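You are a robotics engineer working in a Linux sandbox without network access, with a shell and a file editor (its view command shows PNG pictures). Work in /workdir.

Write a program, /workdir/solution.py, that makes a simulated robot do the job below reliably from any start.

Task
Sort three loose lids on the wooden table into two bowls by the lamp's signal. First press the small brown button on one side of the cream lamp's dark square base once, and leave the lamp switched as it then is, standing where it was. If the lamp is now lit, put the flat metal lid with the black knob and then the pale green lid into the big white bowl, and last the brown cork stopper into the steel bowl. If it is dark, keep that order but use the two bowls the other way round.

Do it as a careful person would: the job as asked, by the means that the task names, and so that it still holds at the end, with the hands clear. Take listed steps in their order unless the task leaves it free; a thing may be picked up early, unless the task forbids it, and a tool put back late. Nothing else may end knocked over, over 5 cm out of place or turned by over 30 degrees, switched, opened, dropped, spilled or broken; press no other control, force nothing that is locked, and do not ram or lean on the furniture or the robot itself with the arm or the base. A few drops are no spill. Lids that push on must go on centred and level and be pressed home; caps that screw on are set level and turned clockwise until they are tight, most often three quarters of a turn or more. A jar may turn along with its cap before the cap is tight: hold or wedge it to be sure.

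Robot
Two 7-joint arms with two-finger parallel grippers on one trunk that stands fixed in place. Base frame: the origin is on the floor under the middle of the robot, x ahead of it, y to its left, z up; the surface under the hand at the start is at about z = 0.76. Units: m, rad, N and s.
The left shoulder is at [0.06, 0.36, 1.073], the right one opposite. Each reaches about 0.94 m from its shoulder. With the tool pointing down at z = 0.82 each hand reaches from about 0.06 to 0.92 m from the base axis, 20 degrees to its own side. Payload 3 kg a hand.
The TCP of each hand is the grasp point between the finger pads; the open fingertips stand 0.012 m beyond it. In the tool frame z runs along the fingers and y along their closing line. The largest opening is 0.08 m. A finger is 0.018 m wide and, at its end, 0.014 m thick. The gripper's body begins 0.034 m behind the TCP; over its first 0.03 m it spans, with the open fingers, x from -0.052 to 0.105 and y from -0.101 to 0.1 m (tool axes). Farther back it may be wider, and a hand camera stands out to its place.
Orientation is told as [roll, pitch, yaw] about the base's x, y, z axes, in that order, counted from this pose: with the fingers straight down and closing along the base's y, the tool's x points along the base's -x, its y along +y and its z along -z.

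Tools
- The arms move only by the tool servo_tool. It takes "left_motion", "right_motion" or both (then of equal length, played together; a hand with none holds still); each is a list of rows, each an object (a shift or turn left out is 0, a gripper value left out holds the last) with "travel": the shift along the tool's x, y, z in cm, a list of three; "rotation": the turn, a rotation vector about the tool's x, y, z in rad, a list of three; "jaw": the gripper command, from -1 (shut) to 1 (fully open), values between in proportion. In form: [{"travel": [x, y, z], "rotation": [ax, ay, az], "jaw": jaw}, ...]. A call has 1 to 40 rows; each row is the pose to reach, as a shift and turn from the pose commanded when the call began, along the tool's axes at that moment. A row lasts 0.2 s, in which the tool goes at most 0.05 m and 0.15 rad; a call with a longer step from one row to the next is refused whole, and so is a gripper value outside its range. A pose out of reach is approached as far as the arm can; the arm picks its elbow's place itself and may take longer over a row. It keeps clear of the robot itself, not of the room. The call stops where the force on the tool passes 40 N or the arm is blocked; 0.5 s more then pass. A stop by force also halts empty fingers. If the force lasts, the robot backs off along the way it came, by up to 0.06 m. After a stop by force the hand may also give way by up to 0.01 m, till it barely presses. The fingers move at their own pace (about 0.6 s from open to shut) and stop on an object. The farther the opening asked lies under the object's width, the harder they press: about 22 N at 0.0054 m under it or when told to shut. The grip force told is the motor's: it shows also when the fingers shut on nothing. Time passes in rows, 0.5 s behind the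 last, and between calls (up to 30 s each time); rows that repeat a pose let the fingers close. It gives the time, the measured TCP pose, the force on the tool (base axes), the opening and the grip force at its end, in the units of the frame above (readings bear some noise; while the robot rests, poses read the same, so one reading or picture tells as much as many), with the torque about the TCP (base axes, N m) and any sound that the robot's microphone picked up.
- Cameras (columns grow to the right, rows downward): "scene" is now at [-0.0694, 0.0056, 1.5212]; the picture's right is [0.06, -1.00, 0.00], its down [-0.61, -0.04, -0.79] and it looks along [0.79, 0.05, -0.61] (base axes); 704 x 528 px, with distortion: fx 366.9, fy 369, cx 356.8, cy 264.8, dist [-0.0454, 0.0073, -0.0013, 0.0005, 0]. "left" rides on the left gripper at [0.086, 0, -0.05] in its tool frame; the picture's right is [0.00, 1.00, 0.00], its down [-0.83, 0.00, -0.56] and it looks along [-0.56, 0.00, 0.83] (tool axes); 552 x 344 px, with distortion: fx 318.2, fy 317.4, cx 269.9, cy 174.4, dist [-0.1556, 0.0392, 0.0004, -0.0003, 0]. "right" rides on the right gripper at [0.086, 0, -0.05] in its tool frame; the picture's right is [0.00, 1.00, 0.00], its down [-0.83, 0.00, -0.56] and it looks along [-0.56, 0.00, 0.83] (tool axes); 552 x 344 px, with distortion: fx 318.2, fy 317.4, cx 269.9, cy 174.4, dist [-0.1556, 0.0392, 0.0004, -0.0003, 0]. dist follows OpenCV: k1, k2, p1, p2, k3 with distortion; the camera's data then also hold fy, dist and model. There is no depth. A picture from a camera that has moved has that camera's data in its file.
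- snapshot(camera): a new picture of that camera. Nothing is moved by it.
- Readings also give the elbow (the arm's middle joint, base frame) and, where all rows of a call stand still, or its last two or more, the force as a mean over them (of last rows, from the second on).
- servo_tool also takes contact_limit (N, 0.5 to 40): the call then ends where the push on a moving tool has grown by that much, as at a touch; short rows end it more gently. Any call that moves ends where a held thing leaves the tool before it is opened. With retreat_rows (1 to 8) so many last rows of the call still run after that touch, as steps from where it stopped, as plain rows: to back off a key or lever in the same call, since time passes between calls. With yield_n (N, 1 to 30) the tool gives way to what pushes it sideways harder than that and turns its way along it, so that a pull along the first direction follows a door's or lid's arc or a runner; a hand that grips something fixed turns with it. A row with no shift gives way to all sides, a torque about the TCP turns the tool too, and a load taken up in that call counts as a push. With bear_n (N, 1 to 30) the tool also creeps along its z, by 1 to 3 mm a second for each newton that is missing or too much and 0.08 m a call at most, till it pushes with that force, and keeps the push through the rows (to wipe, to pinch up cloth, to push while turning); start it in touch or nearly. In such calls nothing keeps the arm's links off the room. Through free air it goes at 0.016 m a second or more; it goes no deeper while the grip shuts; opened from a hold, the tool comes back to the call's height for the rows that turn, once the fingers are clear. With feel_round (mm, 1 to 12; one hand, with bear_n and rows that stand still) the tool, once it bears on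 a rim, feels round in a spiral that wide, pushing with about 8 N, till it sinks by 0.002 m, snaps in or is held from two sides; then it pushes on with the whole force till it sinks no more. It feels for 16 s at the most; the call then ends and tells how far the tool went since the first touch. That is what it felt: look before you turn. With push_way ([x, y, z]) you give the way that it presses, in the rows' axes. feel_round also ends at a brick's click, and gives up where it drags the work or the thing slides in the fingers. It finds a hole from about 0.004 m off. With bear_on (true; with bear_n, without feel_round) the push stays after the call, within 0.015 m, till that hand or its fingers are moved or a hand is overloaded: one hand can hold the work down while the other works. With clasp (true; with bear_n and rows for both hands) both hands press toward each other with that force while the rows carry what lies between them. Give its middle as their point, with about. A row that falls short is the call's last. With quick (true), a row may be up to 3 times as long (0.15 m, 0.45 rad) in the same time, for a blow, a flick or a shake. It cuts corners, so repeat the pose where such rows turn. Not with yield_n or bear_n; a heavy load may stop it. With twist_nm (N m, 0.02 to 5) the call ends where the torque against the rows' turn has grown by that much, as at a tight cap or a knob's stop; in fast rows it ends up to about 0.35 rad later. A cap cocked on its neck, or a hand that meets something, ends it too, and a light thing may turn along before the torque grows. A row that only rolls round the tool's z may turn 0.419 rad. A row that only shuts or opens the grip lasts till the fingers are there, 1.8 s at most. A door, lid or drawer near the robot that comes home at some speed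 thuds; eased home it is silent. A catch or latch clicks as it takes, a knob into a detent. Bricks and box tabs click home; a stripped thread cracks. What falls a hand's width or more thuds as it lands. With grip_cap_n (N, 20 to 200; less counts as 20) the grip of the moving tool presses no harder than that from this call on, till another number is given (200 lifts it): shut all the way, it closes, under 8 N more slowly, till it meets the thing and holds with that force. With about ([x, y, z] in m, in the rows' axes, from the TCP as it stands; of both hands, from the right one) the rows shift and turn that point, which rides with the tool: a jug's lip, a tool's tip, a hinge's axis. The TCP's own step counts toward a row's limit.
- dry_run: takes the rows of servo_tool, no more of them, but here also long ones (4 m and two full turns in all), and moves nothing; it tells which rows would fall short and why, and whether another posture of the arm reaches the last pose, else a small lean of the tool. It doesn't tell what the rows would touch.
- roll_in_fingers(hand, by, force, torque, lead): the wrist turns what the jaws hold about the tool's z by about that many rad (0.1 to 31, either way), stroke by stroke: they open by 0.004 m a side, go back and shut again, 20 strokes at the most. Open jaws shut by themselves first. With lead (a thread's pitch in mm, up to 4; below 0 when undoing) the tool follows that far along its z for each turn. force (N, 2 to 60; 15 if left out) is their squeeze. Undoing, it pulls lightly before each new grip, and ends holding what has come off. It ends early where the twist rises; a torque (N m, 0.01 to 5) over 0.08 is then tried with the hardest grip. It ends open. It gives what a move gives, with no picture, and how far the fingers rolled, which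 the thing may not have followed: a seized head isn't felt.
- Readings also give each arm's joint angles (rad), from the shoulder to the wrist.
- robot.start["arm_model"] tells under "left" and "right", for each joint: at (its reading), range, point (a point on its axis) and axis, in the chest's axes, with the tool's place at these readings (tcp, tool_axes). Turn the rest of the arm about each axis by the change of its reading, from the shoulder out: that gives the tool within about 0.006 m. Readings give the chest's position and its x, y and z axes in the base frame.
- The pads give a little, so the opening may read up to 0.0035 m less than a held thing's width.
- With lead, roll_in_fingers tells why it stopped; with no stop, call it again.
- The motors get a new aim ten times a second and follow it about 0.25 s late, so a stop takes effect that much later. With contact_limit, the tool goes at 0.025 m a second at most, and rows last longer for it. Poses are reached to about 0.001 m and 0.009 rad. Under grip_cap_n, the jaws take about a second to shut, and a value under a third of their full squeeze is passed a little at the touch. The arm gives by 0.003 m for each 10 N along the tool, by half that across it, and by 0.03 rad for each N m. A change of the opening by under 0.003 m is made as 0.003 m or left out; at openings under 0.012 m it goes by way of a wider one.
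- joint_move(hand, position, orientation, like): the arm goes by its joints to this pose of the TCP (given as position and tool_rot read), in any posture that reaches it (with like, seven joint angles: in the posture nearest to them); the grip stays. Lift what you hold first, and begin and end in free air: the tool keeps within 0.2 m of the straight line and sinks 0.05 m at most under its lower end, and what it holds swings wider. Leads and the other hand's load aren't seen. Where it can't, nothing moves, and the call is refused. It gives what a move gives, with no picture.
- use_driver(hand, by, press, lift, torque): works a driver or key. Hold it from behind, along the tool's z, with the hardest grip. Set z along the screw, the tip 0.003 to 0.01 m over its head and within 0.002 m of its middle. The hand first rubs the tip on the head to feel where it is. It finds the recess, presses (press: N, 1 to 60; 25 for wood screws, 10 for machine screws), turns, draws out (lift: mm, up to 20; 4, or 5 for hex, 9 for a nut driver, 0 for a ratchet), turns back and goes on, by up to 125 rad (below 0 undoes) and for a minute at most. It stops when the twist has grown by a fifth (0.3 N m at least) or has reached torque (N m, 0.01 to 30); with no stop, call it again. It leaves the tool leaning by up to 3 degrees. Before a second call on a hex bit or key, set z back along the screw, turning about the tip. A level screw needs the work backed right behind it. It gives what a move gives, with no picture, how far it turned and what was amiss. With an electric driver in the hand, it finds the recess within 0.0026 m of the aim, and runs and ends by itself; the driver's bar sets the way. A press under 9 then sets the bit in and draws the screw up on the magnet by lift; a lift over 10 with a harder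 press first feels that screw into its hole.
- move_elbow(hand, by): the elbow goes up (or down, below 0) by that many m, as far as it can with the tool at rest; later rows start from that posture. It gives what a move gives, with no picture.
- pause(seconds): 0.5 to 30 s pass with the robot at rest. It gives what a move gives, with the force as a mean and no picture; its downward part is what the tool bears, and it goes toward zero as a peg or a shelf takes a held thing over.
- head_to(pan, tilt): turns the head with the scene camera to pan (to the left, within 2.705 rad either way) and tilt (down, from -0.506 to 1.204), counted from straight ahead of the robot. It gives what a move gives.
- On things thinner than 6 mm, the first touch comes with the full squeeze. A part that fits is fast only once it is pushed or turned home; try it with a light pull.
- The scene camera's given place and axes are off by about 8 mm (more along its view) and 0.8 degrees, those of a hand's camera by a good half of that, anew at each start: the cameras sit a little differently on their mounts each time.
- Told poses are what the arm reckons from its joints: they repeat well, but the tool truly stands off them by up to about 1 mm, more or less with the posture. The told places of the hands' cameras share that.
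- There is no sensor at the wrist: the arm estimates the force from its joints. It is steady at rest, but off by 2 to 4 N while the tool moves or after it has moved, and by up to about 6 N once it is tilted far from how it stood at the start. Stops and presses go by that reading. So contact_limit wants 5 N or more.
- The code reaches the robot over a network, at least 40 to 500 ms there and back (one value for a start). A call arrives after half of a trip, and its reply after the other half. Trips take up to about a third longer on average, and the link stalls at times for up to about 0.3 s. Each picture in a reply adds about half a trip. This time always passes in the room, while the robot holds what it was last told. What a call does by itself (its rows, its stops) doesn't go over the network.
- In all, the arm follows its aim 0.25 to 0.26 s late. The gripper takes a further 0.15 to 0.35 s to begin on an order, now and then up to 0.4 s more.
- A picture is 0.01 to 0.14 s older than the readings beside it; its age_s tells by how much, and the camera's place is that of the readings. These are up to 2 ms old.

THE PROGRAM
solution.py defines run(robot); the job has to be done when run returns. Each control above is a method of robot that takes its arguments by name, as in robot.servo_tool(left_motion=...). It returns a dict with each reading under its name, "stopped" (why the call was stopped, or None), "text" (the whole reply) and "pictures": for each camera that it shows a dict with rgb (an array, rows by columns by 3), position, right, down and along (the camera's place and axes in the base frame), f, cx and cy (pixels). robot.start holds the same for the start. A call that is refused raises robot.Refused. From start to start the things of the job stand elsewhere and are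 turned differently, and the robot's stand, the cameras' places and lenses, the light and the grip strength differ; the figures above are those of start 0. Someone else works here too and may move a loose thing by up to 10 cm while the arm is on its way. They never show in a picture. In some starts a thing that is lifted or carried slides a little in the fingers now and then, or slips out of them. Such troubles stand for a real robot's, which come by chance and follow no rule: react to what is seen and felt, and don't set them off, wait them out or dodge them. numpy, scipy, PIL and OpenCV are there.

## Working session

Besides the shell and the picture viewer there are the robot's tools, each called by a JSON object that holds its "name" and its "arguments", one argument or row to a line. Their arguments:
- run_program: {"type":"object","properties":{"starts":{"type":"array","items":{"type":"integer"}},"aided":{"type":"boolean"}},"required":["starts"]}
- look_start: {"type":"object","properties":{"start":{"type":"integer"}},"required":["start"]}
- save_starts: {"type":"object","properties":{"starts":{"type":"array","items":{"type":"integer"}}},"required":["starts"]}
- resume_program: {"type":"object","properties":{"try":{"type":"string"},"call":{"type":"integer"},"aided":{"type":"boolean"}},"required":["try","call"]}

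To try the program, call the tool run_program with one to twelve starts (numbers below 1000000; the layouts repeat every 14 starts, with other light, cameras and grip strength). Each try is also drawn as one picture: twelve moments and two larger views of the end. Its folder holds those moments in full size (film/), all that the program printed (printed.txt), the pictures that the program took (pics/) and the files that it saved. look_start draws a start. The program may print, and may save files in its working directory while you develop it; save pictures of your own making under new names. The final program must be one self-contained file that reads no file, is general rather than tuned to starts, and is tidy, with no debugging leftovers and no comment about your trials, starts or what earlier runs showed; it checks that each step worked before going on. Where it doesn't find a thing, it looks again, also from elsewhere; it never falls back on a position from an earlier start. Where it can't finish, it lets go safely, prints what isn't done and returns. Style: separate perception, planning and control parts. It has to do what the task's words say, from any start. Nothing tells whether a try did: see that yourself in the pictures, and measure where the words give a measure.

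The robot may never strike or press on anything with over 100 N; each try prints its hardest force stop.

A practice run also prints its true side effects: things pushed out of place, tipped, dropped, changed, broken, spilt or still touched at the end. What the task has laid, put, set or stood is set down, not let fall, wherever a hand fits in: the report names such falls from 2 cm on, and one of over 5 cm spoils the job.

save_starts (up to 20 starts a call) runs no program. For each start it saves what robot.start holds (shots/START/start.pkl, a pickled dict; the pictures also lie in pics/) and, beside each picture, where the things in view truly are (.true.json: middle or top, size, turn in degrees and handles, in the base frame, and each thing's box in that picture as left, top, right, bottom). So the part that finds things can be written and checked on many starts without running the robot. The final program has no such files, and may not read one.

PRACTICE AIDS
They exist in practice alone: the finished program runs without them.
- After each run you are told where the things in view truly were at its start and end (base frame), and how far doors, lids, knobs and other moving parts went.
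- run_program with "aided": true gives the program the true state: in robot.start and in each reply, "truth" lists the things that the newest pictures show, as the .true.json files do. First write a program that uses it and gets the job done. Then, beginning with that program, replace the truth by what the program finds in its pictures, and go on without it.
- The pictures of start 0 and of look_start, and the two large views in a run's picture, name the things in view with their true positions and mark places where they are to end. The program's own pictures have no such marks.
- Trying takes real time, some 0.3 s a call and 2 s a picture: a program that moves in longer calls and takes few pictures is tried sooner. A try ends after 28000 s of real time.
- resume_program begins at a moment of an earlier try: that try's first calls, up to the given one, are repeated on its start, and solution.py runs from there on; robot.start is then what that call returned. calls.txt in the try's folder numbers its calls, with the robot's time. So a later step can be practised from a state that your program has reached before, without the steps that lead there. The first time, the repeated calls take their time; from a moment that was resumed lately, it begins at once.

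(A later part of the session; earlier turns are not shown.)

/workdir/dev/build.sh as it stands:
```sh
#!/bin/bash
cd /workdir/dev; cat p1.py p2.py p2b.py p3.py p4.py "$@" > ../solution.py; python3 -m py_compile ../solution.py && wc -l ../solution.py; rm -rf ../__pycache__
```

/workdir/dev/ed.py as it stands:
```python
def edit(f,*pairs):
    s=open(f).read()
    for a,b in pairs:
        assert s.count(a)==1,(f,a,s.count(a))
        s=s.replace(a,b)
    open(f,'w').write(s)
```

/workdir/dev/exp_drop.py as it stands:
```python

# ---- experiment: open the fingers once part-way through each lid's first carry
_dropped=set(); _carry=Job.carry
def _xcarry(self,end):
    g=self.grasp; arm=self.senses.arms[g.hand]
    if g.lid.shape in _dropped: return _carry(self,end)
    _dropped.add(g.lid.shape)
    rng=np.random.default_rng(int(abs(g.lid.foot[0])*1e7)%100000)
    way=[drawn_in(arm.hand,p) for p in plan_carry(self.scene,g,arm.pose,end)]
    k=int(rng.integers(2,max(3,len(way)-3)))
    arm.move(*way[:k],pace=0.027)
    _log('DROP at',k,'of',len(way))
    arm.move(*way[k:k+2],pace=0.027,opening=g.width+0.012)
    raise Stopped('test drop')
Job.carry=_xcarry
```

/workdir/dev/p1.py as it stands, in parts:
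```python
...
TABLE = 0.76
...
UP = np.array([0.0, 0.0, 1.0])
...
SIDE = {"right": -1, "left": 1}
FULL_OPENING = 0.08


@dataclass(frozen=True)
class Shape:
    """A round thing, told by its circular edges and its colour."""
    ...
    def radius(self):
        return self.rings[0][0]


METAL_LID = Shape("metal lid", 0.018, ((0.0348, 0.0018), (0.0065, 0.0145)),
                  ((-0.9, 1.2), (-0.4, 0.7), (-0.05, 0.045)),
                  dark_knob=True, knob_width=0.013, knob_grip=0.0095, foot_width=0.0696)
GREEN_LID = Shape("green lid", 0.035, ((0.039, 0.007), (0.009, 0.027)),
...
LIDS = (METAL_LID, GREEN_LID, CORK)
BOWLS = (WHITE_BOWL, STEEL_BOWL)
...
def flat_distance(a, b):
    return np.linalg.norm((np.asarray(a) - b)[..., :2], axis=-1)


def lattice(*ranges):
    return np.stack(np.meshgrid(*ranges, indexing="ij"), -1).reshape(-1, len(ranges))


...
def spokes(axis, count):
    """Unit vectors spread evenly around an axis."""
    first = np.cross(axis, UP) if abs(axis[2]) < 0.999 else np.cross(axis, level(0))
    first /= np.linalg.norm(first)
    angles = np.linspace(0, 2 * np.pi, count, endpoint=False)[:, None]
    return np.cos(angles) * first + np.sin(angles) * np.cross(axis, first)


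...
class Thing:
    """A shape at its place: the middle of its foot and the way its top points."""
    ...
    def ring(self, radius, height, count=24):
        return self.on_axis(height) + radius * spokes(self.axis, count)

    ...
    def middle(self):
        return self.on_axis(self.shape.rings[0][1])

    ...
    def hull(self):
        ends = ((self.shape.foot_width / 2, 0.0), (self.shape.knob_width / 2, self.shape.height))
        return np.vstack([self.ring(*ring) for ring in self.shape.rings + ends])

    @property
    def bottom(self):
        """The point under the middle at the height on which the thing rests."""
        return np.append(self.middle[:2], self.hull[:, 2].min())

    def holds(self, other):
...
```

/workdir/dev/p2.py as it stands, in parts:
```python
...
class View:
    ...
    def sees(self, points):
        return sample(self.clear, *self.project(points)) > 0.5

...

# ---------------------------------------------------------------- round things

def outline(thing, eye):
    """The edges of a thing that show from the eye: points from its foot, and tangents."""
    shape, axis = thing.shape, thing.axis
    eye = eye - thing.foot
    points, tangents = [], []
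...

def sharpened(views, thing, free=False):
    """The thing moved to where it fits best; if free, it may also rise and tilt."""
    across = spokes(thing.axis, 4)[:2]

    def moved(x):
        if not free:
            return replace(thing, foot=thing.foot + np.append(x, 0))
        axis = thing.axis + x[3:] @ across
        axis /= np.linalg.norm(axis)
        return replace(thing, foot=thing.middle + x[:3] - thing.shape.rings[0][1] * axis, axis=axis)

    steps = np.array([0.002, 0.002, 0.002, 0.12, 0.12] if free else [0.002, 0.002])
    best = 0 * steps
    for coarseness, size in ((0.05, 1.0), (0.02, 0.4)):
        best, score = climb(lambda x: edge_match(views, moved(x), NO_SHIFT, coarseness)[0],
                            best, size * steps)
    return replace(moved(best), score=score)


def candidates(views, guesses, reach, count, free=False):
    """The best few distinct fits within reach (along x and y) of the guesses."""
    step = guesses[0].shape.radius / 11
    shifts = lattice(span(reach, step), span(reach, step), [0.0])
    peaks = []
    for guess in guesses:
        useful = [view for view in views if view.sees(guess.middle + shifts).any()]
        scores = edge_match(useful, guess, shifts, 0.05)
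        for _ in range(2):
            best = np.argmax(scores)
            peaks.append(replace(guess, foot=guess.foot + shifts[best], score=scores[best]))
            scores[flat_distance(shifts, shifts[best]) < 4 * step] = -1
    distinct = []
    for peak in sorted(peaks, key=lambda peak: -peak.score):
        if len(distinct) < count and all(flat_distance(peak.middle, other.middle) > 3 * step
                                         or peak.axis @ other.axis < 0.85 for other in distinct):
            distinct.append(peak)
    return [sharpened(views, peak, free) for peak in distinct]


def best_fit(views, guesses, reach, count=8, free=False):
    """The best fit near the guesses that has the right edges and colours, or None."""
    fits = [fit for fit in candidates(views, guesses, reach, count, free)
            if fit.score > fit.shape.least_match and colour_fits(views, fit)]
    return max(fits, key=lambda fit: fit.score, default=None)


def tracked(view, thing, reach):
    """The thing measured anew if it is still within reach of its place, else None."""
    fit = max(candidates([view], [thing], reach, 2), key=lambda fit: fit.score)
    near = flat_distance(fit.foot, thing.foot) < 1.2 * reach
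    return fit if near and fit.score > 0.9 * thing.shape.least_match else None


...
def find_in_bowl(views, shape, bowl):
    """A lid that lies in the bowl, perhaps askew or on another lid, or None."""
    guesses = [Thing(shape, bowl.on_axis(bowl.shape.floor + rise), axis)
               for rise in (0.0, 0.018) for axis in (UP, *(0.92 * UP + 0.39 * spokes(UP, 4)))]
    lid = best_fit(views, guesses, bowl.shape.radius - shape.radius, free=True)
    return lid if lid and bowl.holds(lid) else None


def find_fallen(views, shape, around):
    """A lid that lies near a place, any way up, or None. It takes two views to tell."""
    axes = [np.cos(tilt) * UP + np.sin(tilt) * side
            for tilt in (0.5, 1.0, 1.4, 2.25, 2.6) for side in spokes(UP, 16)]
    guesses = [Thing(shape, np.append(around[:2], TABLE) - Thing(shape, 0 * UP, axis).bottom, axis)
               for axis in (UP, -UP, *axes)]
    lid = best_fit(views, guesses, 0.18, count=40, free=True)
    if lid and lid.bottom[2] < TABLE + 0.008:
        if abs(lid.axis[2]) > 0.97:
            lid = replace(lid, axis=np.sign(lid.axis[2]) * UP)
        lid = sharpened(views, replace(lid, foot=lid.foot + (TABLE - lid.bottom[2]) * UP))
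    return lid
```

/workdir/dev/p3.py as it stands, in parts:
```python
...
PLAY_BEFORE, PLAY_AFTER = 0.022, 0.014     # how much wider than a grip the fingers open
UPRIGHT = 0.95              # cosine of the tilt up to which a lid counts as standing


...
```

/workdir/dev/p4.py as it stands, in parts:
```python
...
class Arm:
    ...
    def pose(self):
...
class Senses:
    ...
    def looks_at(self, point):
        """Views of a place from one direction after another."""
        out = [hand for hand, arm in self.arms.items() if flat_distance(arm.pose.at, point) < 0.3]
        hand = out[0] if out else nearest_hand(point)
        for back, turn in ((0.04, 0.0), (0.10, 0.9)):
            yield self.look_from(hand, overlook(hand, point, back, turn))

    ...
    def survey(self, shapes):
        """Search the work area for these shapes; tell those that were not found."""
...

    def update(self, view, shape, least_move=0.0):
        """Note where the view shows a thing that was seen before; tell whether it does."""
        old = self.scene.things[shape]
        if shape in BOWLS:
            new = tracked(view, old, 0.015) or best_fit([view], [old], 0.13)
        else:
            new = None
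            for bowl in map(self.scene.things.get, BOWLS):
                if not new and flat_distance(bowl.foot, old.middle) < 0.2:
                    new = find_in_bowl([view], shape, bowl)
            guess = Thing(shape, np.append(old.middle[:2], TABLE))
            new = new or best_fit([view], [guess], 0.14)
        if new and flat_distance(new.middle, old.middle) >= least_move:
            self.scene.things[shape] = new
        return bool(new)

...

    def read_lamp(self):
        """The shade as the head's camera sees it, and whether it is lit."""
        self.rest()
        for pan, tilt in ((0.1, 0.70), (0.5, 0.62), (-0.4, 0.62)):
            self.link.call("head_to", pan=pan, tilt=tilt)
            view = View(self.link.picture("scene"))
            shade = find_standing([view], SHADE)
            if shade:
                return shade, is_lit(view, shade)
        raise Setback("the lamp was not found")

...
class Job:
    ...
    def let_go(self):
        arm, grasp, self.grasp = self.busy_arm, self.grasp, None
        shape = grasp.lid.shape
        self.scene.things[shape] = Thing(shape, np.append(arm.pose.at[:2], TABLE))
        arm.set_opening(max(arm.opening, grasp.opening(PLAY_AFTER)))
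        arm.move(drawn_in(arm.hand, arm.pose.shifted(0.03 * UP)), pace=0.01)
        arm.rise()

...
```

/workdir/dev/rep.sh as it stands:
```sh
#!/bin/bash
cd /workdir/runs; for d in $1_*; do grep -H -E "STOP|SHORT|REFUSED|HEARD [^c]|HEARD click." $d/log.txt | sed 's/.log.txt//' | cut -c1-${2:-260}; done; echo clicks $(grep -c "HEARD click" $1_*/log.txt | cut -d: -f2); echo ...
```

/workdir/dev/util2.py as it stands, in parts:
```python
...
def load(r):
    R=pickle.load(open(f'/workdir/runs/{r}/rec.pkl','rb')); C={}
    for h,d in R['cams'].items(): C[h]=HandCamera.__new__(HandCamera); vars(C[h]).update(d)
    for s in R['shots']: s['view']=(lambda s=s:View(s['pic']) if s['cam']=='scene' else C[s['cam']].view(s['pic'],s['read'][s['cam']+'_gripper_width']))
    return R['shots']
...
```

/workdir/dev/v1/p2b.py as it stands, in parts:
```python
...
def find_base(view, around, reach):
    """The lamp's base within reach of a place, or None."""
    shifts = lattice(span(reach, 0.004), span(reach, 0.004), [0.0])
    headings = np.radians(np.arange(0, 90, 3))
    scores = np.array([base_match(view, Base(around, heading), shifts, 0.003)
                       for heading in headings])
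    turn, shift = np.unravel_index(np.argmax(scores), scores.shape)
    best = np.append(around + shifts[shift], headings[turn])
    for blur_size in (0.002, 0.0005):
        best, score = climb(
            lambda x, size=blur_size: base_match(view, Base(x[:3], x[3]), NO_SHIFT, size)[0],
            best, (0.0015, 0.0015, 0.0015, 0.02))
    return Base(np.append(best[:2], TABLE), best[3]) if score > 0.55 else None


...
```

View /workdir/pics/z.png

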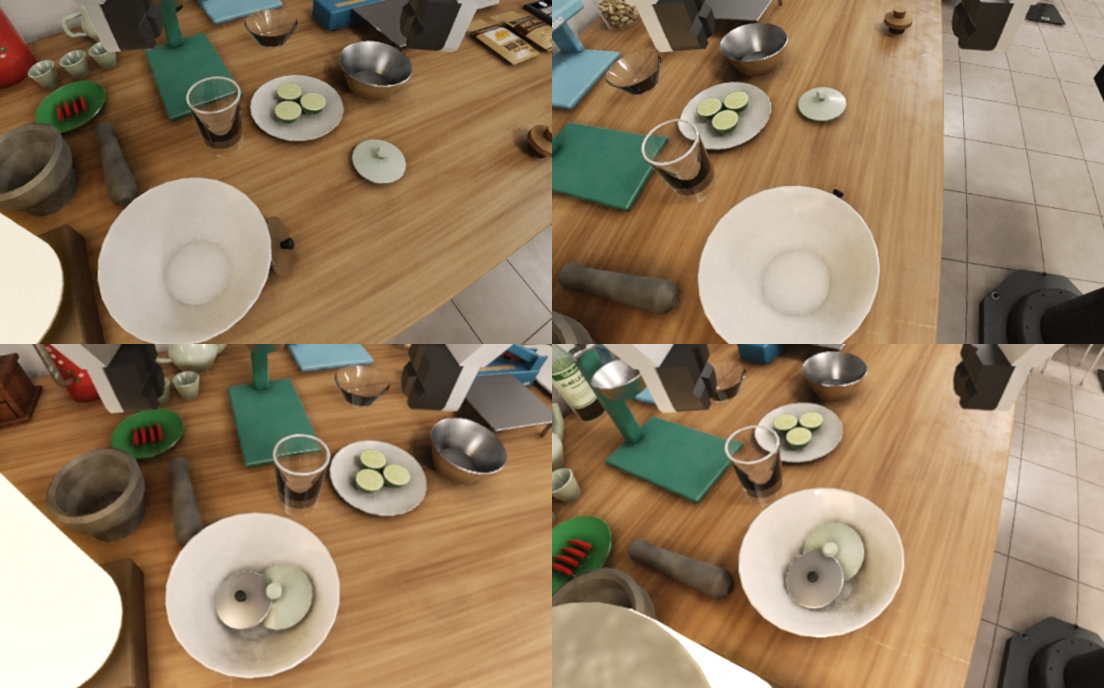

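```bash
cd /workdir/dev; python3 - <<'E'
from ed import edit
edit('p1.py',
("""        return self.rings[0][0]
""","""        return self.rings[0][0]

    @property
    def profile(self):
        return self.rings + ((self.foot_width / 2, 0.0), (self.knob_width / 2, self.height))
"""),
("""        ends = ((self.shape.foot_width / 2, 0.0), (self.shape.knob_width / 2, self.shape.height))
        return np.vstack([self.ring(*ring) for ring in self.shape.rings + ends])
""","""        return np.vstack([self.ring(*ring) for ring in self.shape.profile])
"""),
("""        return np.append(self.middle[:2], self.hull[:, 2].min())
""","""        lowest = min(height * self.axis[2] - radius * np.hypot(*self.axis[:2])
                     for radius, height in self.shape.profile)
        return np.append(self.middle[:2], self.foot[2] + lowest)
"""),
('''@dataclass
class Base:''','''def laid(shape, bottom, axis):
    """The shape with its top along the axis, resting on the point bottom."""
    return Thing(shape, bottom - Thing(shape, np.zeros(3), axis).bottom, axis)


@dataclass
class Base:'''),
('''def lattice(''','''def on_table(point):
    return np.append(point[:2], TABLE)


def lattice('''))
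s=open('p2.py').read()
a=s.index("def sharpened("); b=s.index("    best = 0 * steps")
s=s[:a]+'''def sharpened(views, thing, freedom=SLIDE):
    """The thing moved to where it fits best."""
    across = spokes(thing.axis, 4)[:2]

    def moved(x):
        forward, left, *tilt, rise = np.pad(x, (0, FLOAT - freedom))
        axis = thing.axis + tilt @ across
        return laid(thing.shape, thing.bottom + (forward, left, rise), axis / np.linalg.norm(axis))

    steps = np.array([0.002, 0.002, 0.12, 0.12, 0.002][:freedom])
'''+s[b:]
a=s.index("    guesses = [Thing(shape, np.append(around")
s=s[:a]+'''    guesses = [laid(shape, on_table(around), axis) for axis in (UP, -UP, *axes)]
    lid = best_fit(views, guesses, 0.18, 40, TILT)
    if lid and abs(lid.axis[2]) > UPRIGHT:
        return sharpened(views, laid(shape, lid.bottom, np.sign(lid.axis[2]) * UP))
    return lid

'''
open('p2.py','w').write(s)
edit('p2.py',
("reach, count, free=False):","reach, count, freedom=SLIDE):"),
("sharpened(views, peak, free)","sharpened(views, peak, freedom)"),
("count=8, free=False):","count=8, freedom=SLIDE):"),
("reach, count, free)","reach, count, freedom)"),
("shape.radius, free=True)","shape.radius, 8, FLOAT)"),
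("""round things

""","""round things

SLIDE, TILT, FLOAT = 2, 4, 5    # degrees of freedom of a fit: along the table, tilt, height


"""))
edit('p3.py',("UPRIGHT = 0.95              # cosine of the tilt up to which a lid counts as standing\n",""))
edit('p1.py',("FULL_OPENING = 0.08\n","FULL_OPENING = 0.08\nUPRIGHT = 0.95      # cosine of the tilt up to which a lid counts as level\n"))
edit('p2b.py',("Base(np.append(best[:2], TABLE), best[3])","Base(on_table(best), best[3])"))
s=open('p4.py').read()
a=s.index("    def update(self"); b=s.index("    def read_lamp(")
s=s[:a]+'''    def update(self, view, shape, least_move=0.0, second_view=None):
        """Note where the view shows a thing that was seen before; tell whether it does.

        With a second view, a lid is also looked for lying on its side or its back.
        """
        old = self.scene.things[shape]
        if shape in BOWLS:
            new = tracked(view, old, 0.015) or best_fit([view], [old], 0.13)
        else:
            new = None
            for bowl in map(self.scene.things.get, BOWLS):
                if not new and flat_distance(bowl.foot, old.middle) < 0.2:
                    new = find_in_bowl([view], shape, bowl)
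            if not new and second_view:
                new = find_fallen([view, second_view], shape, old.middle)
            new = new or best_fit([view], [Thing(shape, on_table(old.middle))], 0.14)
        if new and flat_distance(new.middle, old.middle) >= least_move:
            self.scene.things[shape] = new
        return bool(new)

    def locate(self, shape, may_have_toppled=False):
        """Take a fresh look at a thing and its neighbours; tell whether it was found."""
        first = None
        for view in self.looks_at(self.scene.things[shape].middle):
            for other in BOWLS + LIDS:
                if other is not shape and view.sees(self.scene.things[other].hull).mean() > 0.9:
                    self.update(view, other, least_move=0.02)
            if (first or not may_have_toppled) and self.update(view, shape, second_view=first):
                return True
            first = first or view
        return self.update(first, shape) or not self.survey([shape])

'''+s[b:]
open('p4.py','w').write(s)
edit('p4.py',("((0.04, 0.0), (0.10, 0.9)):","((0.04, 0.0), (0.08, 0.9), (0.08, -0.9)):"),
("Thing(shape, np.append(arm.pose.at[:2], TABLE))","Thing(shape, on_table(arm.pose.at))"))
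E
python3 t9.py 015 017
```

```text
ok  015_start0 [15, 16] [0.692, -0.018, 0.769] 180 => metal lid c [ 0.6882 -0.0172  0.769 ] bot 0.760 tilt 180 head 0 score 1.17 8s
ok  015_start11 [35, 36] [0.82, -0.426, 0.788] 58 => cork stopper c [ 0.8201 -0.4293  0.79  ] bot 0.760 tilt 52 head -91 score 0.65 17s
ok  015_start2 [23, 24] [0.704, -0.008, 0.801] 73 => green lid c [ 0.7065 -0.0099  0.8004] bot 0.760 tilt 73 head -75 score 0.92 6s
ok  015_start3 [32, 33] [0.81, -0.43, 0.788] 58 => cork stopper c [ 0.8087 -0.4339  0.7893] bot 0.760 tilt 56 head -73 score 0.54 17s
ok  015_start8 [15, 16] [0.617, -0.067, 0.769] 180 => metal lid c [ 0.6172 -0.0674  0.769 ] bot 0.760 tilt 180 head 0 score 1.27 7s
BAD 017_start0 [15, 16] [0.711, 0.027, 0.795] 64 => None 7s
        metal lid c [ 0.7602 -0.1288  0.795 ] bot 0.760 tilt 89 head -74 score 0.84 False
        metal lid c [ 0.7686 -0.1511  0.7749] bot 0.760 tilt 10 head 115 score 0.70 False
        metal lid c [ 0.7687 -0.1506  0.7756] bot 0.760 tilt 11 head 97 score 0.69 False
ok  017_start1 [15, 16] [0.683, 0.072, 0.769] 180 => metal lid c [0.6827 0.0718 0.769 ] bot 0.760 tilt 180 head 0 score 1.25 7s
BAD 017_start1 [28, 29] [0.77, 0.194, 0.789] 19 => green lid c [0.9025 0.0067 0.8003] bot 0.760 tilt 80 head -19 score 0.71 6s
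        green lid c [0.9025 0.0067 0.8003] bot 0.760 tilt 80 head -19 score 0.71 True
        green lid c [0.7748 0.2313 0.7793] bot 0.760 tilt 148 head -117 score 0.68 False
        green lid c [0.7791 0.2283 0.779 ] bot 0.760 tilt 142 head -28 score 0.65 False
BAD 017_start11 [15, 16] [0.548, -0.218, 0.769] 0 => None 7s
        metal lid c [ 0.6936 -0.1953  0.7808] bot 0.760 tilt 132 head -21 score 0.85 False
        metal lid c [ 0.6986 -0.1943  0.7708] bot 0.760 tilt 158 head -26 score 0.80 False
        metal lid c [ 0.6976 -0.1947  0.7737] bot 0.760 tilt 146 head -16 score 0.78 False
ok  017_start11 [40, 41] [0.65, -0.099, 0.777] 0 => green lid c [ 0.6503 -0.0986  0.7775] bot 0.760 tilt 0 head 0 score 1.15 6s
ok  017_start2 [15, 16] [0.643, -0.003, 0.769] 0 => metal lid c [ 0.6452 -0.004   0.769 ] bot 0.760 tilt 0 head 0 score 1.10 7s
ok  017_start3 [15, 16] [0.63, -0.065, 0.769] 0 => metal lid c [ 0.6314 -0.0663  0.769 ] bot 0.760 tilt 0 head 0 score 1.19 7s
ok  017_start8 [15, 16] [0.604, -0.075, 0.769] 0 => metal lid c [ 0.6035 -0.0758  0.769 ] bot 0.760 tilt 0 head 0 score 1.22 7s
```

```bash
cd /workdir/dev; ./build.sh tail.py exp_drop.py; cat > drops.sh <<'E'
#!/bin/bash
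cd /workdir; dev/rep.sh $1; for d in runs/$1_*; do echo == $d; grep -E "TRUE moved|DROP|find_fallen update|plan_transfer" $d/log.txt | grep -A3 DROP | grep -v -E "^--|DROP" | sed 's/.*-> /true /' | cut -c1-130; done
E
chmod +x drops.sh
```

```text
1546 ../solution.py
```

{"name": "run_program", "arguments": {
  "starts": [1,2,3,8,11,13],
  "aided": true
}}

```text
start 1: the program ran to its end; ended at 338 s after 127 calls; force stops 0; side effects: flask cork was let fall 5 cm into its place; picture: runs/018_start1/film.png
truly, at the start (base frame, m): night lamp button middle [0.692, 0.39, 0.782], slid to -0.0 (shut 0.0, open 0.002); phin lid middle [0.617, -0.014, 0.769], turned 64.0 degrees; noodle bowl middle [0.77, 0.22, 0.796], turned 0.0 degrees; teapot lid middle [0.735, -0.051, 0.777], turned 62.0 degrees; flask cork middle [0.667, -0.382, 0.785], turned 111.0 degrees; steel weighing bowl middle [0.92, -0.15, 0.786], turned 3.0 degrees; rechargeable night lamp middle [0.77, 0.43, 0.887], turned -90.0 degrees
truly, at the end (base frame, m): phin lid middle [0.77, 0.22, 0.773], turned -59.0 degrees; noodle bowl middle [0.77, 0.22, 0.796], turned 0.0 degrees; teapot lid middle [0.77, 0.22, 0.799], turned 101.0 degrees; flask cork middle [0.788, -0.236, 0.785], turned 131.0 degrees; steel weighing bowl middle [0.92, -0.15, 0.786], turned 3.0 degrees; lime half middle [0.907, -0.023, 0.774], turned -11.0 degrees; lime saucer middle [0.92, 0.0, 0.768], turned -10.0 degrees; lime half middle [0.946, 0.0, 0.774], turned 10.0 degrees; lime half middle [0.907, 0.023, 0.774], turned -9.0 degrees; sealer arm middle [1.112, -0.304, 0.883], turned to -0.0 degrees (shut 0.0, open 20.0); unsealed mango bag middle [0.921, -0.51, 0.772], turned -90.0 degrees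; impulse bag sealer middle [1.054, -0.32, 0.801], turned -90.0 degrees; juice glass middle [0.91, 0.13, 0.81], turned 11.0 degrees; dessert bowl middle [1.12, -0.05, 0.783], turned 0.0 degrees
truly, parts that move: night lamp button slides from 0 (shut) to 2 (open) mm: -0 at the start, -0 to -0 on the way, -0 at the end; citrus press lever turns from 0 (shut) to 80 (open) degrees: 0 at the start, 0 to 0 on the way, 0 at the end; sealer arm turns from 0 (shut) to 20 (open) degrees: -0 at the start, -0 to -0 on the way, -0 at the end; calculator clear key slides from 0 (shut) to 2 (open) mm: -0 at the start, -0 to -0 on the way, -0 at the end; calculator one key slides from 0 (shut) to 2 (open) mm: -0 at the start, -0 to -0 on the way, -0 at the end; calculator zero key slides from 0 (shut) to 2 (open) mm: -0 at the start, -0 to -0 on the way, -0 at the end; calculator four key slides from 0 (shut) to 2 (open) mm: -0 at the start, -0 to -0 on the way, -0 at the end
The lamp is now lit.
Moving the metal lid: test drop.
The metal lid is in the white bowl.
Moving the green lid: test drop.
The green lid is in the white bowl.
Moving the cork stopper: test drop.
Giving up: the right arm fell short of its pose.
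Withdrawing: the right arm fell short of its pose.
Not done: sort the cork stopper.

start 2: the program ran to its end; ended at 354 s after 160 calls; force stops 0; side effects: none; picture: runs/018_start2/film.png
truly, at the start (base frame, m): night lamp button middle [0.642, 0.29, 0.782], slid to -0.0 (shut 0.0, open 0.002); phin lid middle [0.6, -0.104, 0.769], turned -172.0 degrees; noodle bowl middle [0.692, 0.1, 0.796], turned 90.0 degrees; teapot lid middle [0.72, -0.13, 0.777], turned 0.0 degrees; flask cork middle [0.591, -0.435, 0.785], turned 145.0 degrees; steel weighing bowl middle [0.87, -0.25, 0.786], turned 3.0 degrees; rechargeable night lamp middle [0.72, 0.33, 0.887], turned -90.0 degrees; juice glass middle [0.86, 0.03, 0.81], turned 11.0 degrees
truly, at the end (base frame, m): phin lid middle [0.693, 0.1, 0.773], turned 165.0 degrees; noodle bowl middle [0.692, 0.1, 0.796], turned 90.0 degrees; teapot lid middle [0.693, 0.103, 0.799], turned -5.0 degrees; flask cork middle [0.87, -0.25, 0.789], turned 127.0 degrees; steel weighing bowl middle [0.87, -0.25, 0.786], turned 3.0 degrees
truly, parts that move: night lamp button slides from 0 (shut) to 2 (open) mm: -0 at the start, -0 to -0 on the way, -0 at the end; citrus press lever turns from 0 (shut) to 80 (open) degrees: 0 at the start, 0 to 0 on the way, 0 at the end; sealer arm turns from 0 (shut) to 20 (open) degrees: -0 at the start, -0 to -0 on the way, -0 at the end; sealer time dial turns from 0 (shut) to 180 (open) degrees: 0 at the start, 0 to 0 on the way, 0 at the end
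The lamp is now lit.
Moving the metal lid: test drop.
The metal lid is in the white bowl.
Moving the green lid: it is no longer where it was.
Moving the green lid: test drop.
The green lid is in the white bowl.
Moving the cork stopper: test drop.
The cork stopper is in the steel bowl.
The job is done.

start 3: the program ran to its end; ended at 341 s after 141 calls; force stops 0; side effects: flask cork was dropped, not set down; flask cork was let fall 13 cm into its place; picture: runs/018_start3/film.png
truly, at the start (base frame, m): night lamp button middle [0.642, 0.24, 0.782], slid to -0.0 (shut 0.0, open 0.002); phin lid middle [0.613, -0.098, 0.769], turned 37.0 degrees; noodle bowl middle [0.697, 0.065, 0.796], turned 85.0 degrees; teapot lid middle [0.72, -0.18, 0.777], turned 0.0 degrees; flask cork middle [0.717, -0.513, 0.785], turned -57.0 degrees; steel weighing bowl middle [0.87, -0.3, 0.786], turned 3.0 degrees; rechargeable night lamp middle [0.72, 0.28, 0.887], turned -90.0 degrees; stone pestle middle [0.89, 0.142, 0.778], turned 4.0 degrees; juice glass middle [0.86, -0.02, 0.81], turned 11.0 degrees; stone mortar middle [0.9, 0.25, 0.8], turned 0.0 degrees; lime half middle [0.857, -0.127, 0.774], turned -9.0 degrees
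truly, at the end (base frame, m): phin lid middle [0.698, 0.065, 0.773], turned 94.0 degrees; noodle bowl middle [0.697, 0.065, 0.796], turned 85.0 degrees; teapot lid middle [0.697, 0.063, 0.799], turned 20.0 degrees; flask cork middle [0.88, -0.29, 0.789], turned 11.0 degrees; steel weighing bowl middle [0.87, -0.3, 0.786], turned 6.0 degrees
truly, parts that move: night lamp button slides from 0 (shut) to 2 (open) mm: -0 at the start, -0 to -0 on the way, -0 at the end; citrus press lever turns from 0 (shut) to 80 (open) degrees: 0 at the start, 0 to 0 on the way, 0 at the end; sealer arm turns from 0 (shut) to 20 (open) degrees: -0 at the start, -0 to -0 on the way, -0 at the end; packing scale tare button slides from 0 (shut) to 2 (open) mm: -0 at the start, -0 to -0 on the way, -0 at the end; calculator clear key slides from 0 (shut) to 2 (open) mm: -0 at the start, -0 to -0 on the way, -0 at the end; calculator one key slides from 0 (shut) to 2 (open) mm: -0 at the start, -0 to -0 on the way, -0 at the end; calculator four key slides from 0 (shut) to 2 (open) mm: -0 at the start, -0 to -0 on the way, -0 at the end; sealer time dial turns from 0 (shut) to 180 (open) degrees: 0 at the start, 0 to 0 on the way, 0 at the end
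The lamp is now lit.
Moving the metal lid: test drop.
Moving the metal lid: it is no longer where it was.
The metal lid is in the white bowl.
Moving the green lid: test drop.
The green lid is in the white bowl.
Moving the cork stopper: test drop.
The cork stopper is in the steel bowl.
The job is done.

start 8: the program ran to its end; ended at 357 s after 157 calls; force stops 0; side effects: none; picture: runs/018_start8/film.png
truly, at the start (base frame, m): night lamp button middle [0.642, 0.24, 0.782], slid to -0.0 (shut 0.0, open 0.002); phin lid middle [0.582, -0.103, 0.769], turned 67.0 degrees; noodle bowl middle [0.72, 0.07, 0.796], turned 0.0 degrees; teapot lid middle [0.719, -0.149, 0.777], turned -20.0 degrees; flask cork middle [0.745, -0.477, 0.785], turned -135.0 degrees; steel weighing bowl middle [0.87, -0.3, 0.786], turned 3.0 degrees; rechargeable night lamp middle [0.72, 0.28, 0.887], turned -90.0 degrees; juice glass middle [0.86, -0.02, 0.81], turned 11.0 degrees; stone pestle middle [0.89, 0.142, 0.778], turned 4.0 degrees
truly, at the end (base frame, m): phin lid middle [0.72, 0.07, 0.773], turned -85.0 degrees; noodle bowl middle [0.72, 0.07, 0.796], turned 0.0 degrees; teapot lid middle [0.722, 0.071, 0.799], turned -24.0 degrees; flask cork middle [0.869, -0.299, 0.789], turned -123.0 degrees; steel weighing bowl middle [0.87, -0.3, 0.786], turned 3.0 degrees
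truly, parts that move: night lamp button slides from 0 (shut) to 2 (open) mm: -0 at the start, -0 to -0 on the way, -0 at the end; citrus press lever turns from 0 (shut) to 80 (open) degrees: 0 at the start, 0 to 0 on the way, 0 at the end; sealer arm turns from 0 (shut) to 20 (open) degrees: -0 at the start, -0 to -0 on the way, -0 at the end; packing scale tare button slides from 0 (shut) to 2 (open) mm: -0 at the start, -0 to -0 on the way, -0 at the end; calculator clear key slides from 0 (shut) to 2 (open) mm: -0 at the start, -0 to -0 on the way, -0 at the end; sealer time dial turns from 0 (shut) to 180 (open) degrees: 0 at the start, 0 to 0 on the way, 0 at the end
The lamp is now lit.
Moving the metal lid: it is no longer where it was.
Moving the metal lid: test drop.
The metal lid is in the white bowl.
Moving the green lid: test drop.
The green lid is in the white bowl.
Moving the cork stopper: test drop.
The cork stopper is in the steel bowl.
The job is done.

start 11: the program ran to its end; ended at 398 s after 160 calls; force stops 0; side effects: none; picture: runs/018_start11/film.png
truly, at the start (base frame, m): night lamp button middle [0.642, 0.24, 0.782], slid to -0.0 (shut 0.0, open 0.002); phin lid middle [0.591, -0.146, 0.769], turned 148.0 degrees; noodle bowl middle [0.627, 0.033, 0.796], turned 87.0 degrees; teapot lid middle [0.702, -0.197, 0.777], turned -110.0 degrees; flask cork middle [0.75, -0.502, 0.785], turned -58.0 degrees; steel weighing bowl middle [0.87, -0.3, 0.786], turned 3.0 degrees; rechargeable night lamp middle [0.72, 0.28, 0.887], turned -90.0 degrees
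truly, at the end (base frame, m): phin lid middle [0.627, 0.033, 0.773], turned -134.0 degrees; noodle bowl middle [0.627, 0.033, 0.796], turned 87.0 degrees; teapot lid middle [0.625, 0.034, 0.799], turned 175.0 degrees; flask cork middle [0.869, -0.3, 0.789], turned -48.0 degrees; steel weighing bowl middle [0.87, -0.3, 0.786], turned 3.0 degrees
truly, parts that move: night lamp button slides from 0 (shut) to 2 (open) mm: -0 at the start, -0 to -0 on the way, -0 at the end; citrus press lever turns from 0 (shut) to 80 (open) degrees: 0 at the start, 0 to 0 on the way, 0 at the end; sealer arm turns from 0 (shut) to 20 (open) degrees: -0 at the start, -0 to -0 on the way, -0 at the end; packing scale tare button slides from 0 (shut) to 2 (open) mm: -0 at the start, -0 to -0 on the way, -0 at the end; calculator clear key slides from 0 (shut) to 2 (open) mm: -0 at the start, -0 to -0 on the way, -0 at the end; calculator one key slides from 0 (shut) to 2 (open) mm: -0 at the start, -0 to -0 on the way, -0 at the end; sealer time dial turns from 0 (shut) to 180 (open) degrees: 0 at the start, 0 to 0 on the way, 0 at the end
The lamp is now lit.
Moving the metal lid: it is no longer where it was.
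Moving the metal lid: test drop.
The metal lid is in the white bowl.
Moving the green lid: test drop.
The green lid is in the white bowl.
Moving the cork stopper: test drop.
The cork stopper is in the steel bowl.
The job is done.

start 13: the program ran to its end; ended at 286 s after 103 calls; force stops 0; side effects: phin lid was dropped, not set down; teapot lid was dropped, not set down; flask cork was dropped, not set down; phin lid was let fall 10 cm into its place; teapot lid was let fall 10 cm into its place; flask cork was let fall 13 cm into its place; picture: runs/018_start13/film.png
truly, at the start (base frame, m): night lamp button middle [0.692, 0.24, 0.782], slid to -0.0 (shut 0.0, open 0.002); phin lid middle [0.611, -0.13, 0.769], turned -13.0 degrees; noodle bowl middle [0.77, 0.07, 0.796], turned 0.0 degrees; teapot lid middle [0.688, -0.234, 0.777], turned -84.0 degrees; flask cork middle [0.886, -0.452, 0.785], turned -106.0 degrees; steel weighing bowl middle [0.92, -0.3, 0.786], turned 3.0 degrees; rechargeable night lamp middle [0.77, 0.28, 0.887], turned -90.0 degrees
truly, at the end (base frame, m): phin lid middle [0.769, 0.073, 0.773], turned 61.0 degrees; noodle bowl middle [0.77, 0.07, 0.796], turned 0.0 degrees; teapot lid middle [0.757, 0.076, 0.785], turned 22.0 degrees; flask cork middle [0.842, -0.379, 0.787], turned 2.0 degrees; steel weighing bowl middle [0.921, -0.299, 0.786], turned 3.0 degrees
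truly, parts that move: night lamp button slides from 0 (shut) to 2 (open) mm: -0 at the start, -0 to -0 on the way, -0 at the end; citrus press lever turns from 0 (shut) to 80 (open) degrees: 0 at the start, 0 to 0 on the way, 0 at the end; sealer arm turns from 0 (shut) to 20 (open) degrees: -0 at the start, -0 to -0 on the way, -0 at the end; packing scale tare button slides from 0 (shut) to 2 (open) mm: -0 at the start, -0 to -0 on the way, -0 at the end
The lamp is now lit.
Moving the metal lid: test drop.
The metal lid is in the white bowl.
Moving the green lid: test drop.
The green lid is in the white bowl.
Moving the cork stopper: test drop.
Moving the cork stopper: it is no longer where it was.
Giving up: no hand can bring the cork stopper to the steel bowl.
Not done: sort the cork stopper.
```

```bash
cd /workdir; dev/drops.sh 018
```

```text
018_start1:   HEARD thud
018_start1:SHORT the right arm fell short of its pose
018_start1:SHORT the right arm fell short of its pose
018_start11:   HEARD thud
018_start2:   HEARD thud
018_start3:   HEARD thud
018_start8:   HEARD thud
018_start8:   HEARD thud
clicks 1 1 1 1 1 1
jointmoves 0 1 0 1 0 0
surveys 4 4 4 4 4 4
== runs/018_start1
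true [0.703, 0.116, 0.769] tilt 0
   find_fallen update metal lid [0.7022, 0.1148, 0.76] tilt 0 score 1.04 cpu 8.9
   plan_transfer transfer left at [0.7022, 0.1148, 0.7815] yaw -129 lean 0 | None cpu 1.1
true [0.74, 0.048, 0.777] tilt 0
   find_fallen update green lid [0.7392, 0.0462, 0.76] tilt 0 score 0.99 cpu 7.7
   plan_transfer transfer left at [0.7392, 0.0462, 0.7915] yaw 47 lean 0 | None cpu 1.1
true [0.788, -0.236, 0.785] tilt 0
== runs/018_start11
true [0.607, -0.09, 0.769] tilt 0
   find_fallen update metal lid [0.6067, -0.0899, 0.76] tilt 0 score 1.25 cpu 9.1
   plan_transfer transfer left at [0.6067, -0.0899, 0.7815] yaw -99 lean 0 | None cpu 1.2
true [0.677, -0.12, 0.777] tilt 0
   find_fallen update green lid [0.6773, -0.1198, 0.76] tilt 0 score 1.13 cpu 7.8
   plan_transfer transfer right at [0.6773, -0.1198, 0.7926] yaw 117 lean 8 | None cpu 1.3
true [0.763, -0.472, 0.785] tilt 0
   find_fallen update cork stopper [0.7638, -0.472, 0.76] tilt 0 score 0.89 cpu 18.2
   plan_transfer transfer right at [0.7638, -0.472, 0.8091] yaw -21 lean 8 | None cpu 0.6
== runs/018_start13
true [0.774, 0.074, 0.773] tilt 0
   plan_transfer transfer right at [0.6886, -0.2369, 0.7935] yaw 11 lean 16 | None cpu 0.8
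true [0.744, -0.025, 0.882] tilt 1
true [0.769, 0.073, 0.773] tilt 0
true [0.757, 0.076, 0.785] tilt 140
   plan_transfer transfer right at [0.8859, -0.4553, 0.8109] yaw 185 lean -30 | None cpu 0.2
true [0.842, -0.38, 0.787] tilt 129
   find_fallen update cork stopper [0.833, -0.3987, 0.7745] tilt 51 score 0.67 cpu 18.3
   plan_transfer transfer right at [0.8512, -0.3668, 0.8098] yaw 60 lean 0 | [ 0.66 -0.16  0.76] cpu 0.9
== runs/018_start2
true [0.623, -0.053, 0.769] tilt 0
   find_fallen update metal lid [0.6258, -0.0533, 0.76] tilt 0 score 1.13 cpu 9.5
   plan_transfer transfer right at [0.6258, -0.0533, 0.7815] yaw 100 lean 0 | None cpu 1.7
true [0.73, -0.017, 0.777] tilt 0
   find_fallen update green lid [0.7326, -0.0177, 0.76] tilt 0 score 1.03 cpu 7.6
   plan_transfer transfer right at [0.7326, -0.0177, 0.7935] yaw 99 lean 16 | None cpu 1.2
true [0.688, -0.369, 0.785] tilt 0
   find_fallen update cork stopper [0.6903, -0.372, 0.76] tilt 0 score 0.78 cpu 18.5
   plan_transfer transfer right at [0.6903, -0.372, 0.81] yaw -1 lean 16 | None cpu 0.5
== runs/018_start3
true [0.628, -0.065, 0.769] tilt 0
   find_fallen update metal lid [0.6298, -0.0669, 0.76] tilt 0 score 1.20 cpu 9.7
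   plan_transfer transfer right at [0.6298, -0.0669, 0.7815] yaw 27 lean 0 | None cpu 1.7
true [0.708, -0.063, 0.777] tilt 0
   find_fallen update green lid [0.71, -0.065, 0.76] tilt 0 score 1.12 cpu 7.4
   plan_transfer transfer right at [0.71, -0.065, 0.7935] yaw 72 lean 16 | None cpu 1.1
true [0.88, -0.29, 0.789] tilt 180
== runs/018_start8
true [0.665, -0.044, 0.769] tilt 0
   find_fallen update metal lid [0.6646, -0.045, 0.76] tilt 0 score 1.01 cpu 9.1
   plan_transfer transfer left at [0.6646, -0.045, 0.7815] yaw -118 lean 0 | None cpu 1.3
true [0.719, -0.077, 0.777] tilt 0
   find_fallen update green lid [0.7166, -0.0786, 0.76] tilt 0 score 1.07 cpu 7.6
   plan_transfer transfer right at [0.7166, -0.0786, 0.7935] yaw 59 lean 16 | None cpu 1.3
true [0.767, -0.452, 0.785] tilt 0
   find_fallen update cork stopper [0.765, -0.4522, 0.76] tilt 0 score 0.84 cpu 18.6
   plan_transfer transfer right at [0.765, -0.4522, 0.8091] yaw -31 lean 8 | None cpu 0.6
```

```bash
cd /workdir; tail -16 runs/018_start1/log.txt | cut -c1-190; echo; tail -26 runs/018_start13/log.txt | grep -v "tracked update" | cut -c1-150; cd dev; python3 - <<'E'
from util2 import *
S=load('018_start13'); ims=[s['pic']['rgb'][::-1,::-1,::-1] for s in S[-5:-2]]
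cv2.imwrite('../pics/z.png',np.hstack(ims))
E
```

```text
   plan_carry _xcarry [0.1, 0.1, 0.1, 0.1, 0.1, 0.1, 0.1, 0.1, 0.1, 0.1, 0.13, 0.13] cpu 0.0
   TRUE moved flask cork [0.667, -0.382, 0.785] -> [0.774, -0.248, 0.832] tilt 1
r t 329.5 set_in/_xcarry [0.7757, -0.2488, 0.8573] [0.0, -0.4, 1.4] 0.0263 44.0 q [0.4, 0.8, -0.4, 1.5, -2.1, -0.3, -0.8] 
DROP at 8 of 12
   TRUE moved flask cork [0.774, -0.248, 0.832] -> [0.788, -0.236, 0.785] tilt 0
r t 331.1 set_in/_xcarry [0.8049, -0.2117, 0.8558] [-1.3, -0.1, 1.1] 0.0384 0.1 q [0.5, 1.0, -0.6, 1.2, -2.0, -0.4, -0.7] 
PRINT Moving the cork stopper: test drop.
r t 332.6 free_hand/let_go/set_opening [0.8048, -0.2117, 0.8553] [-0.9, 0.0, 1.2] 0.0384 0.1 q [0.5, 1.0, -0.6, 1.2, -2.0, -0.4, -0.7] 
r t 334.5 free_hand/let_go [0.8054, -0.2111, 0.8852] [-0.1, 0.7, -0.1] 0.0384 0.0 q [0.5, 1.0, -0.7, 1.2, -2.1, -0.5, -0.7] 
r t 336.5 free_hand/let_go/rise [0.8054, -0.2117, 0.9659] [0.7, 0.2, -0.6] 0.0384 0.1 q [0.3, 0.9, -0.3, 1.0, -2.8, -0.6, -0.1] 
SHORT the right arm fell short of its pose
PRINT Giving up: the right arm fell short of its pose.
r t 337.6 withdraw/rest/rest/rise [0.8054, -0.2114, 0.9679] [1.1, 0.7, -0.4] 0.0384 0.1 q [0.3, 0.9, -0.3, 1.0, -2.8, -0.6, -0.1] 
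SHORT the right arm fell short of its pose
PRINT Withdrawing: the right arm fell short of its pose.
PRINT Not done: sort the cork stopper.

   tracked pick_up cork stopper [0.8322, -0.3971, 0.7745] tilt 51 score 0.61 cpu 0.2
r t 228.9 pick_up [0.8502, -0.3652, 0.8297] [-1.4, 1.2, 0.6] 0.0475 0.0 q [0.0, 1.1, -0.1, 0.9, 0.1, 1.1, -1.1] 
SNAP 29 right pick_up
   tracked pick_up None cpu 0.1
PRINT Moving the cork stopper: it is no longer where it was.
r t 231.8 locate/looks_at/look_from/travel/rise [0.8498, -0.365, 1.0004] [-0.8, 0.7, 2.7] 0.0475 0.0 q [0.0, 1.0, -0.1, 0.7, 0.1, 1.5, -1.1] 
r t 235.3 locate/looks_at/look_from/travel [0.8041, -0.3794, 1.0902] [-0.3, -0.4, 0.0] 0.0796 0.0 q [0.1, 0.7, -0.2, 1.0, 0.2, 1.4, -0.1] 
SNAP 30 right locate/looks_at/look_from
r t 238.9 locate/looks_at/look_from/travel [0.793, -0.4401, 1.0893] [-0.2, 1.3, 1.3] 0.0796 0.0 q [-0.0, 0.7, -0.1, 1.1, 0.1, 1.4, -1.0] 
SNAP 31 right locate/looks_at/look_from
   best_fit find_in_bowl None cpu 1.1
   best_fit find_fallen None cpu 18.6
   find_fallen update None cpu 18.6
   best_fit update None cpu 0.1
r t 263.5 locate/looks_at/look_from/travel [0.7949, -0.317, 1.0905] [0.5, 1.2, 1.8] 0.0796 0.1 q [0.3, 0.7, -0.4, 1.1, 0.2, 1.4, 0.9] 
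SNAP 32 right locate/looks_at/look_from
   best_fit find_in_bowl None cpu 1.1
   best_fit find_fallen cork stopper [0.84, -0.3662, 0.8108] tilt 155 score 0.67 cpu 17.2
   find_fallen update cork stopper [0.84, -0.3662, 0.8108] tilt 155 score 0.67 cpu 17.2
   plan_transfer transfer None | None cpu 0.3
PRINT Giving up: no hand can bring the cork stopper to the steel bowl.
r t 286.1 withdraw/rest/rest [0.299, -0.6179, 1.1007] [-0.5, 0.4, 0.6] 0.0796 0.0 q [0.0, -0.8, -0.7, 2.6, -0.5, 1.3, -0.4] 
PRINT Not done: sort the cork stopper.
```

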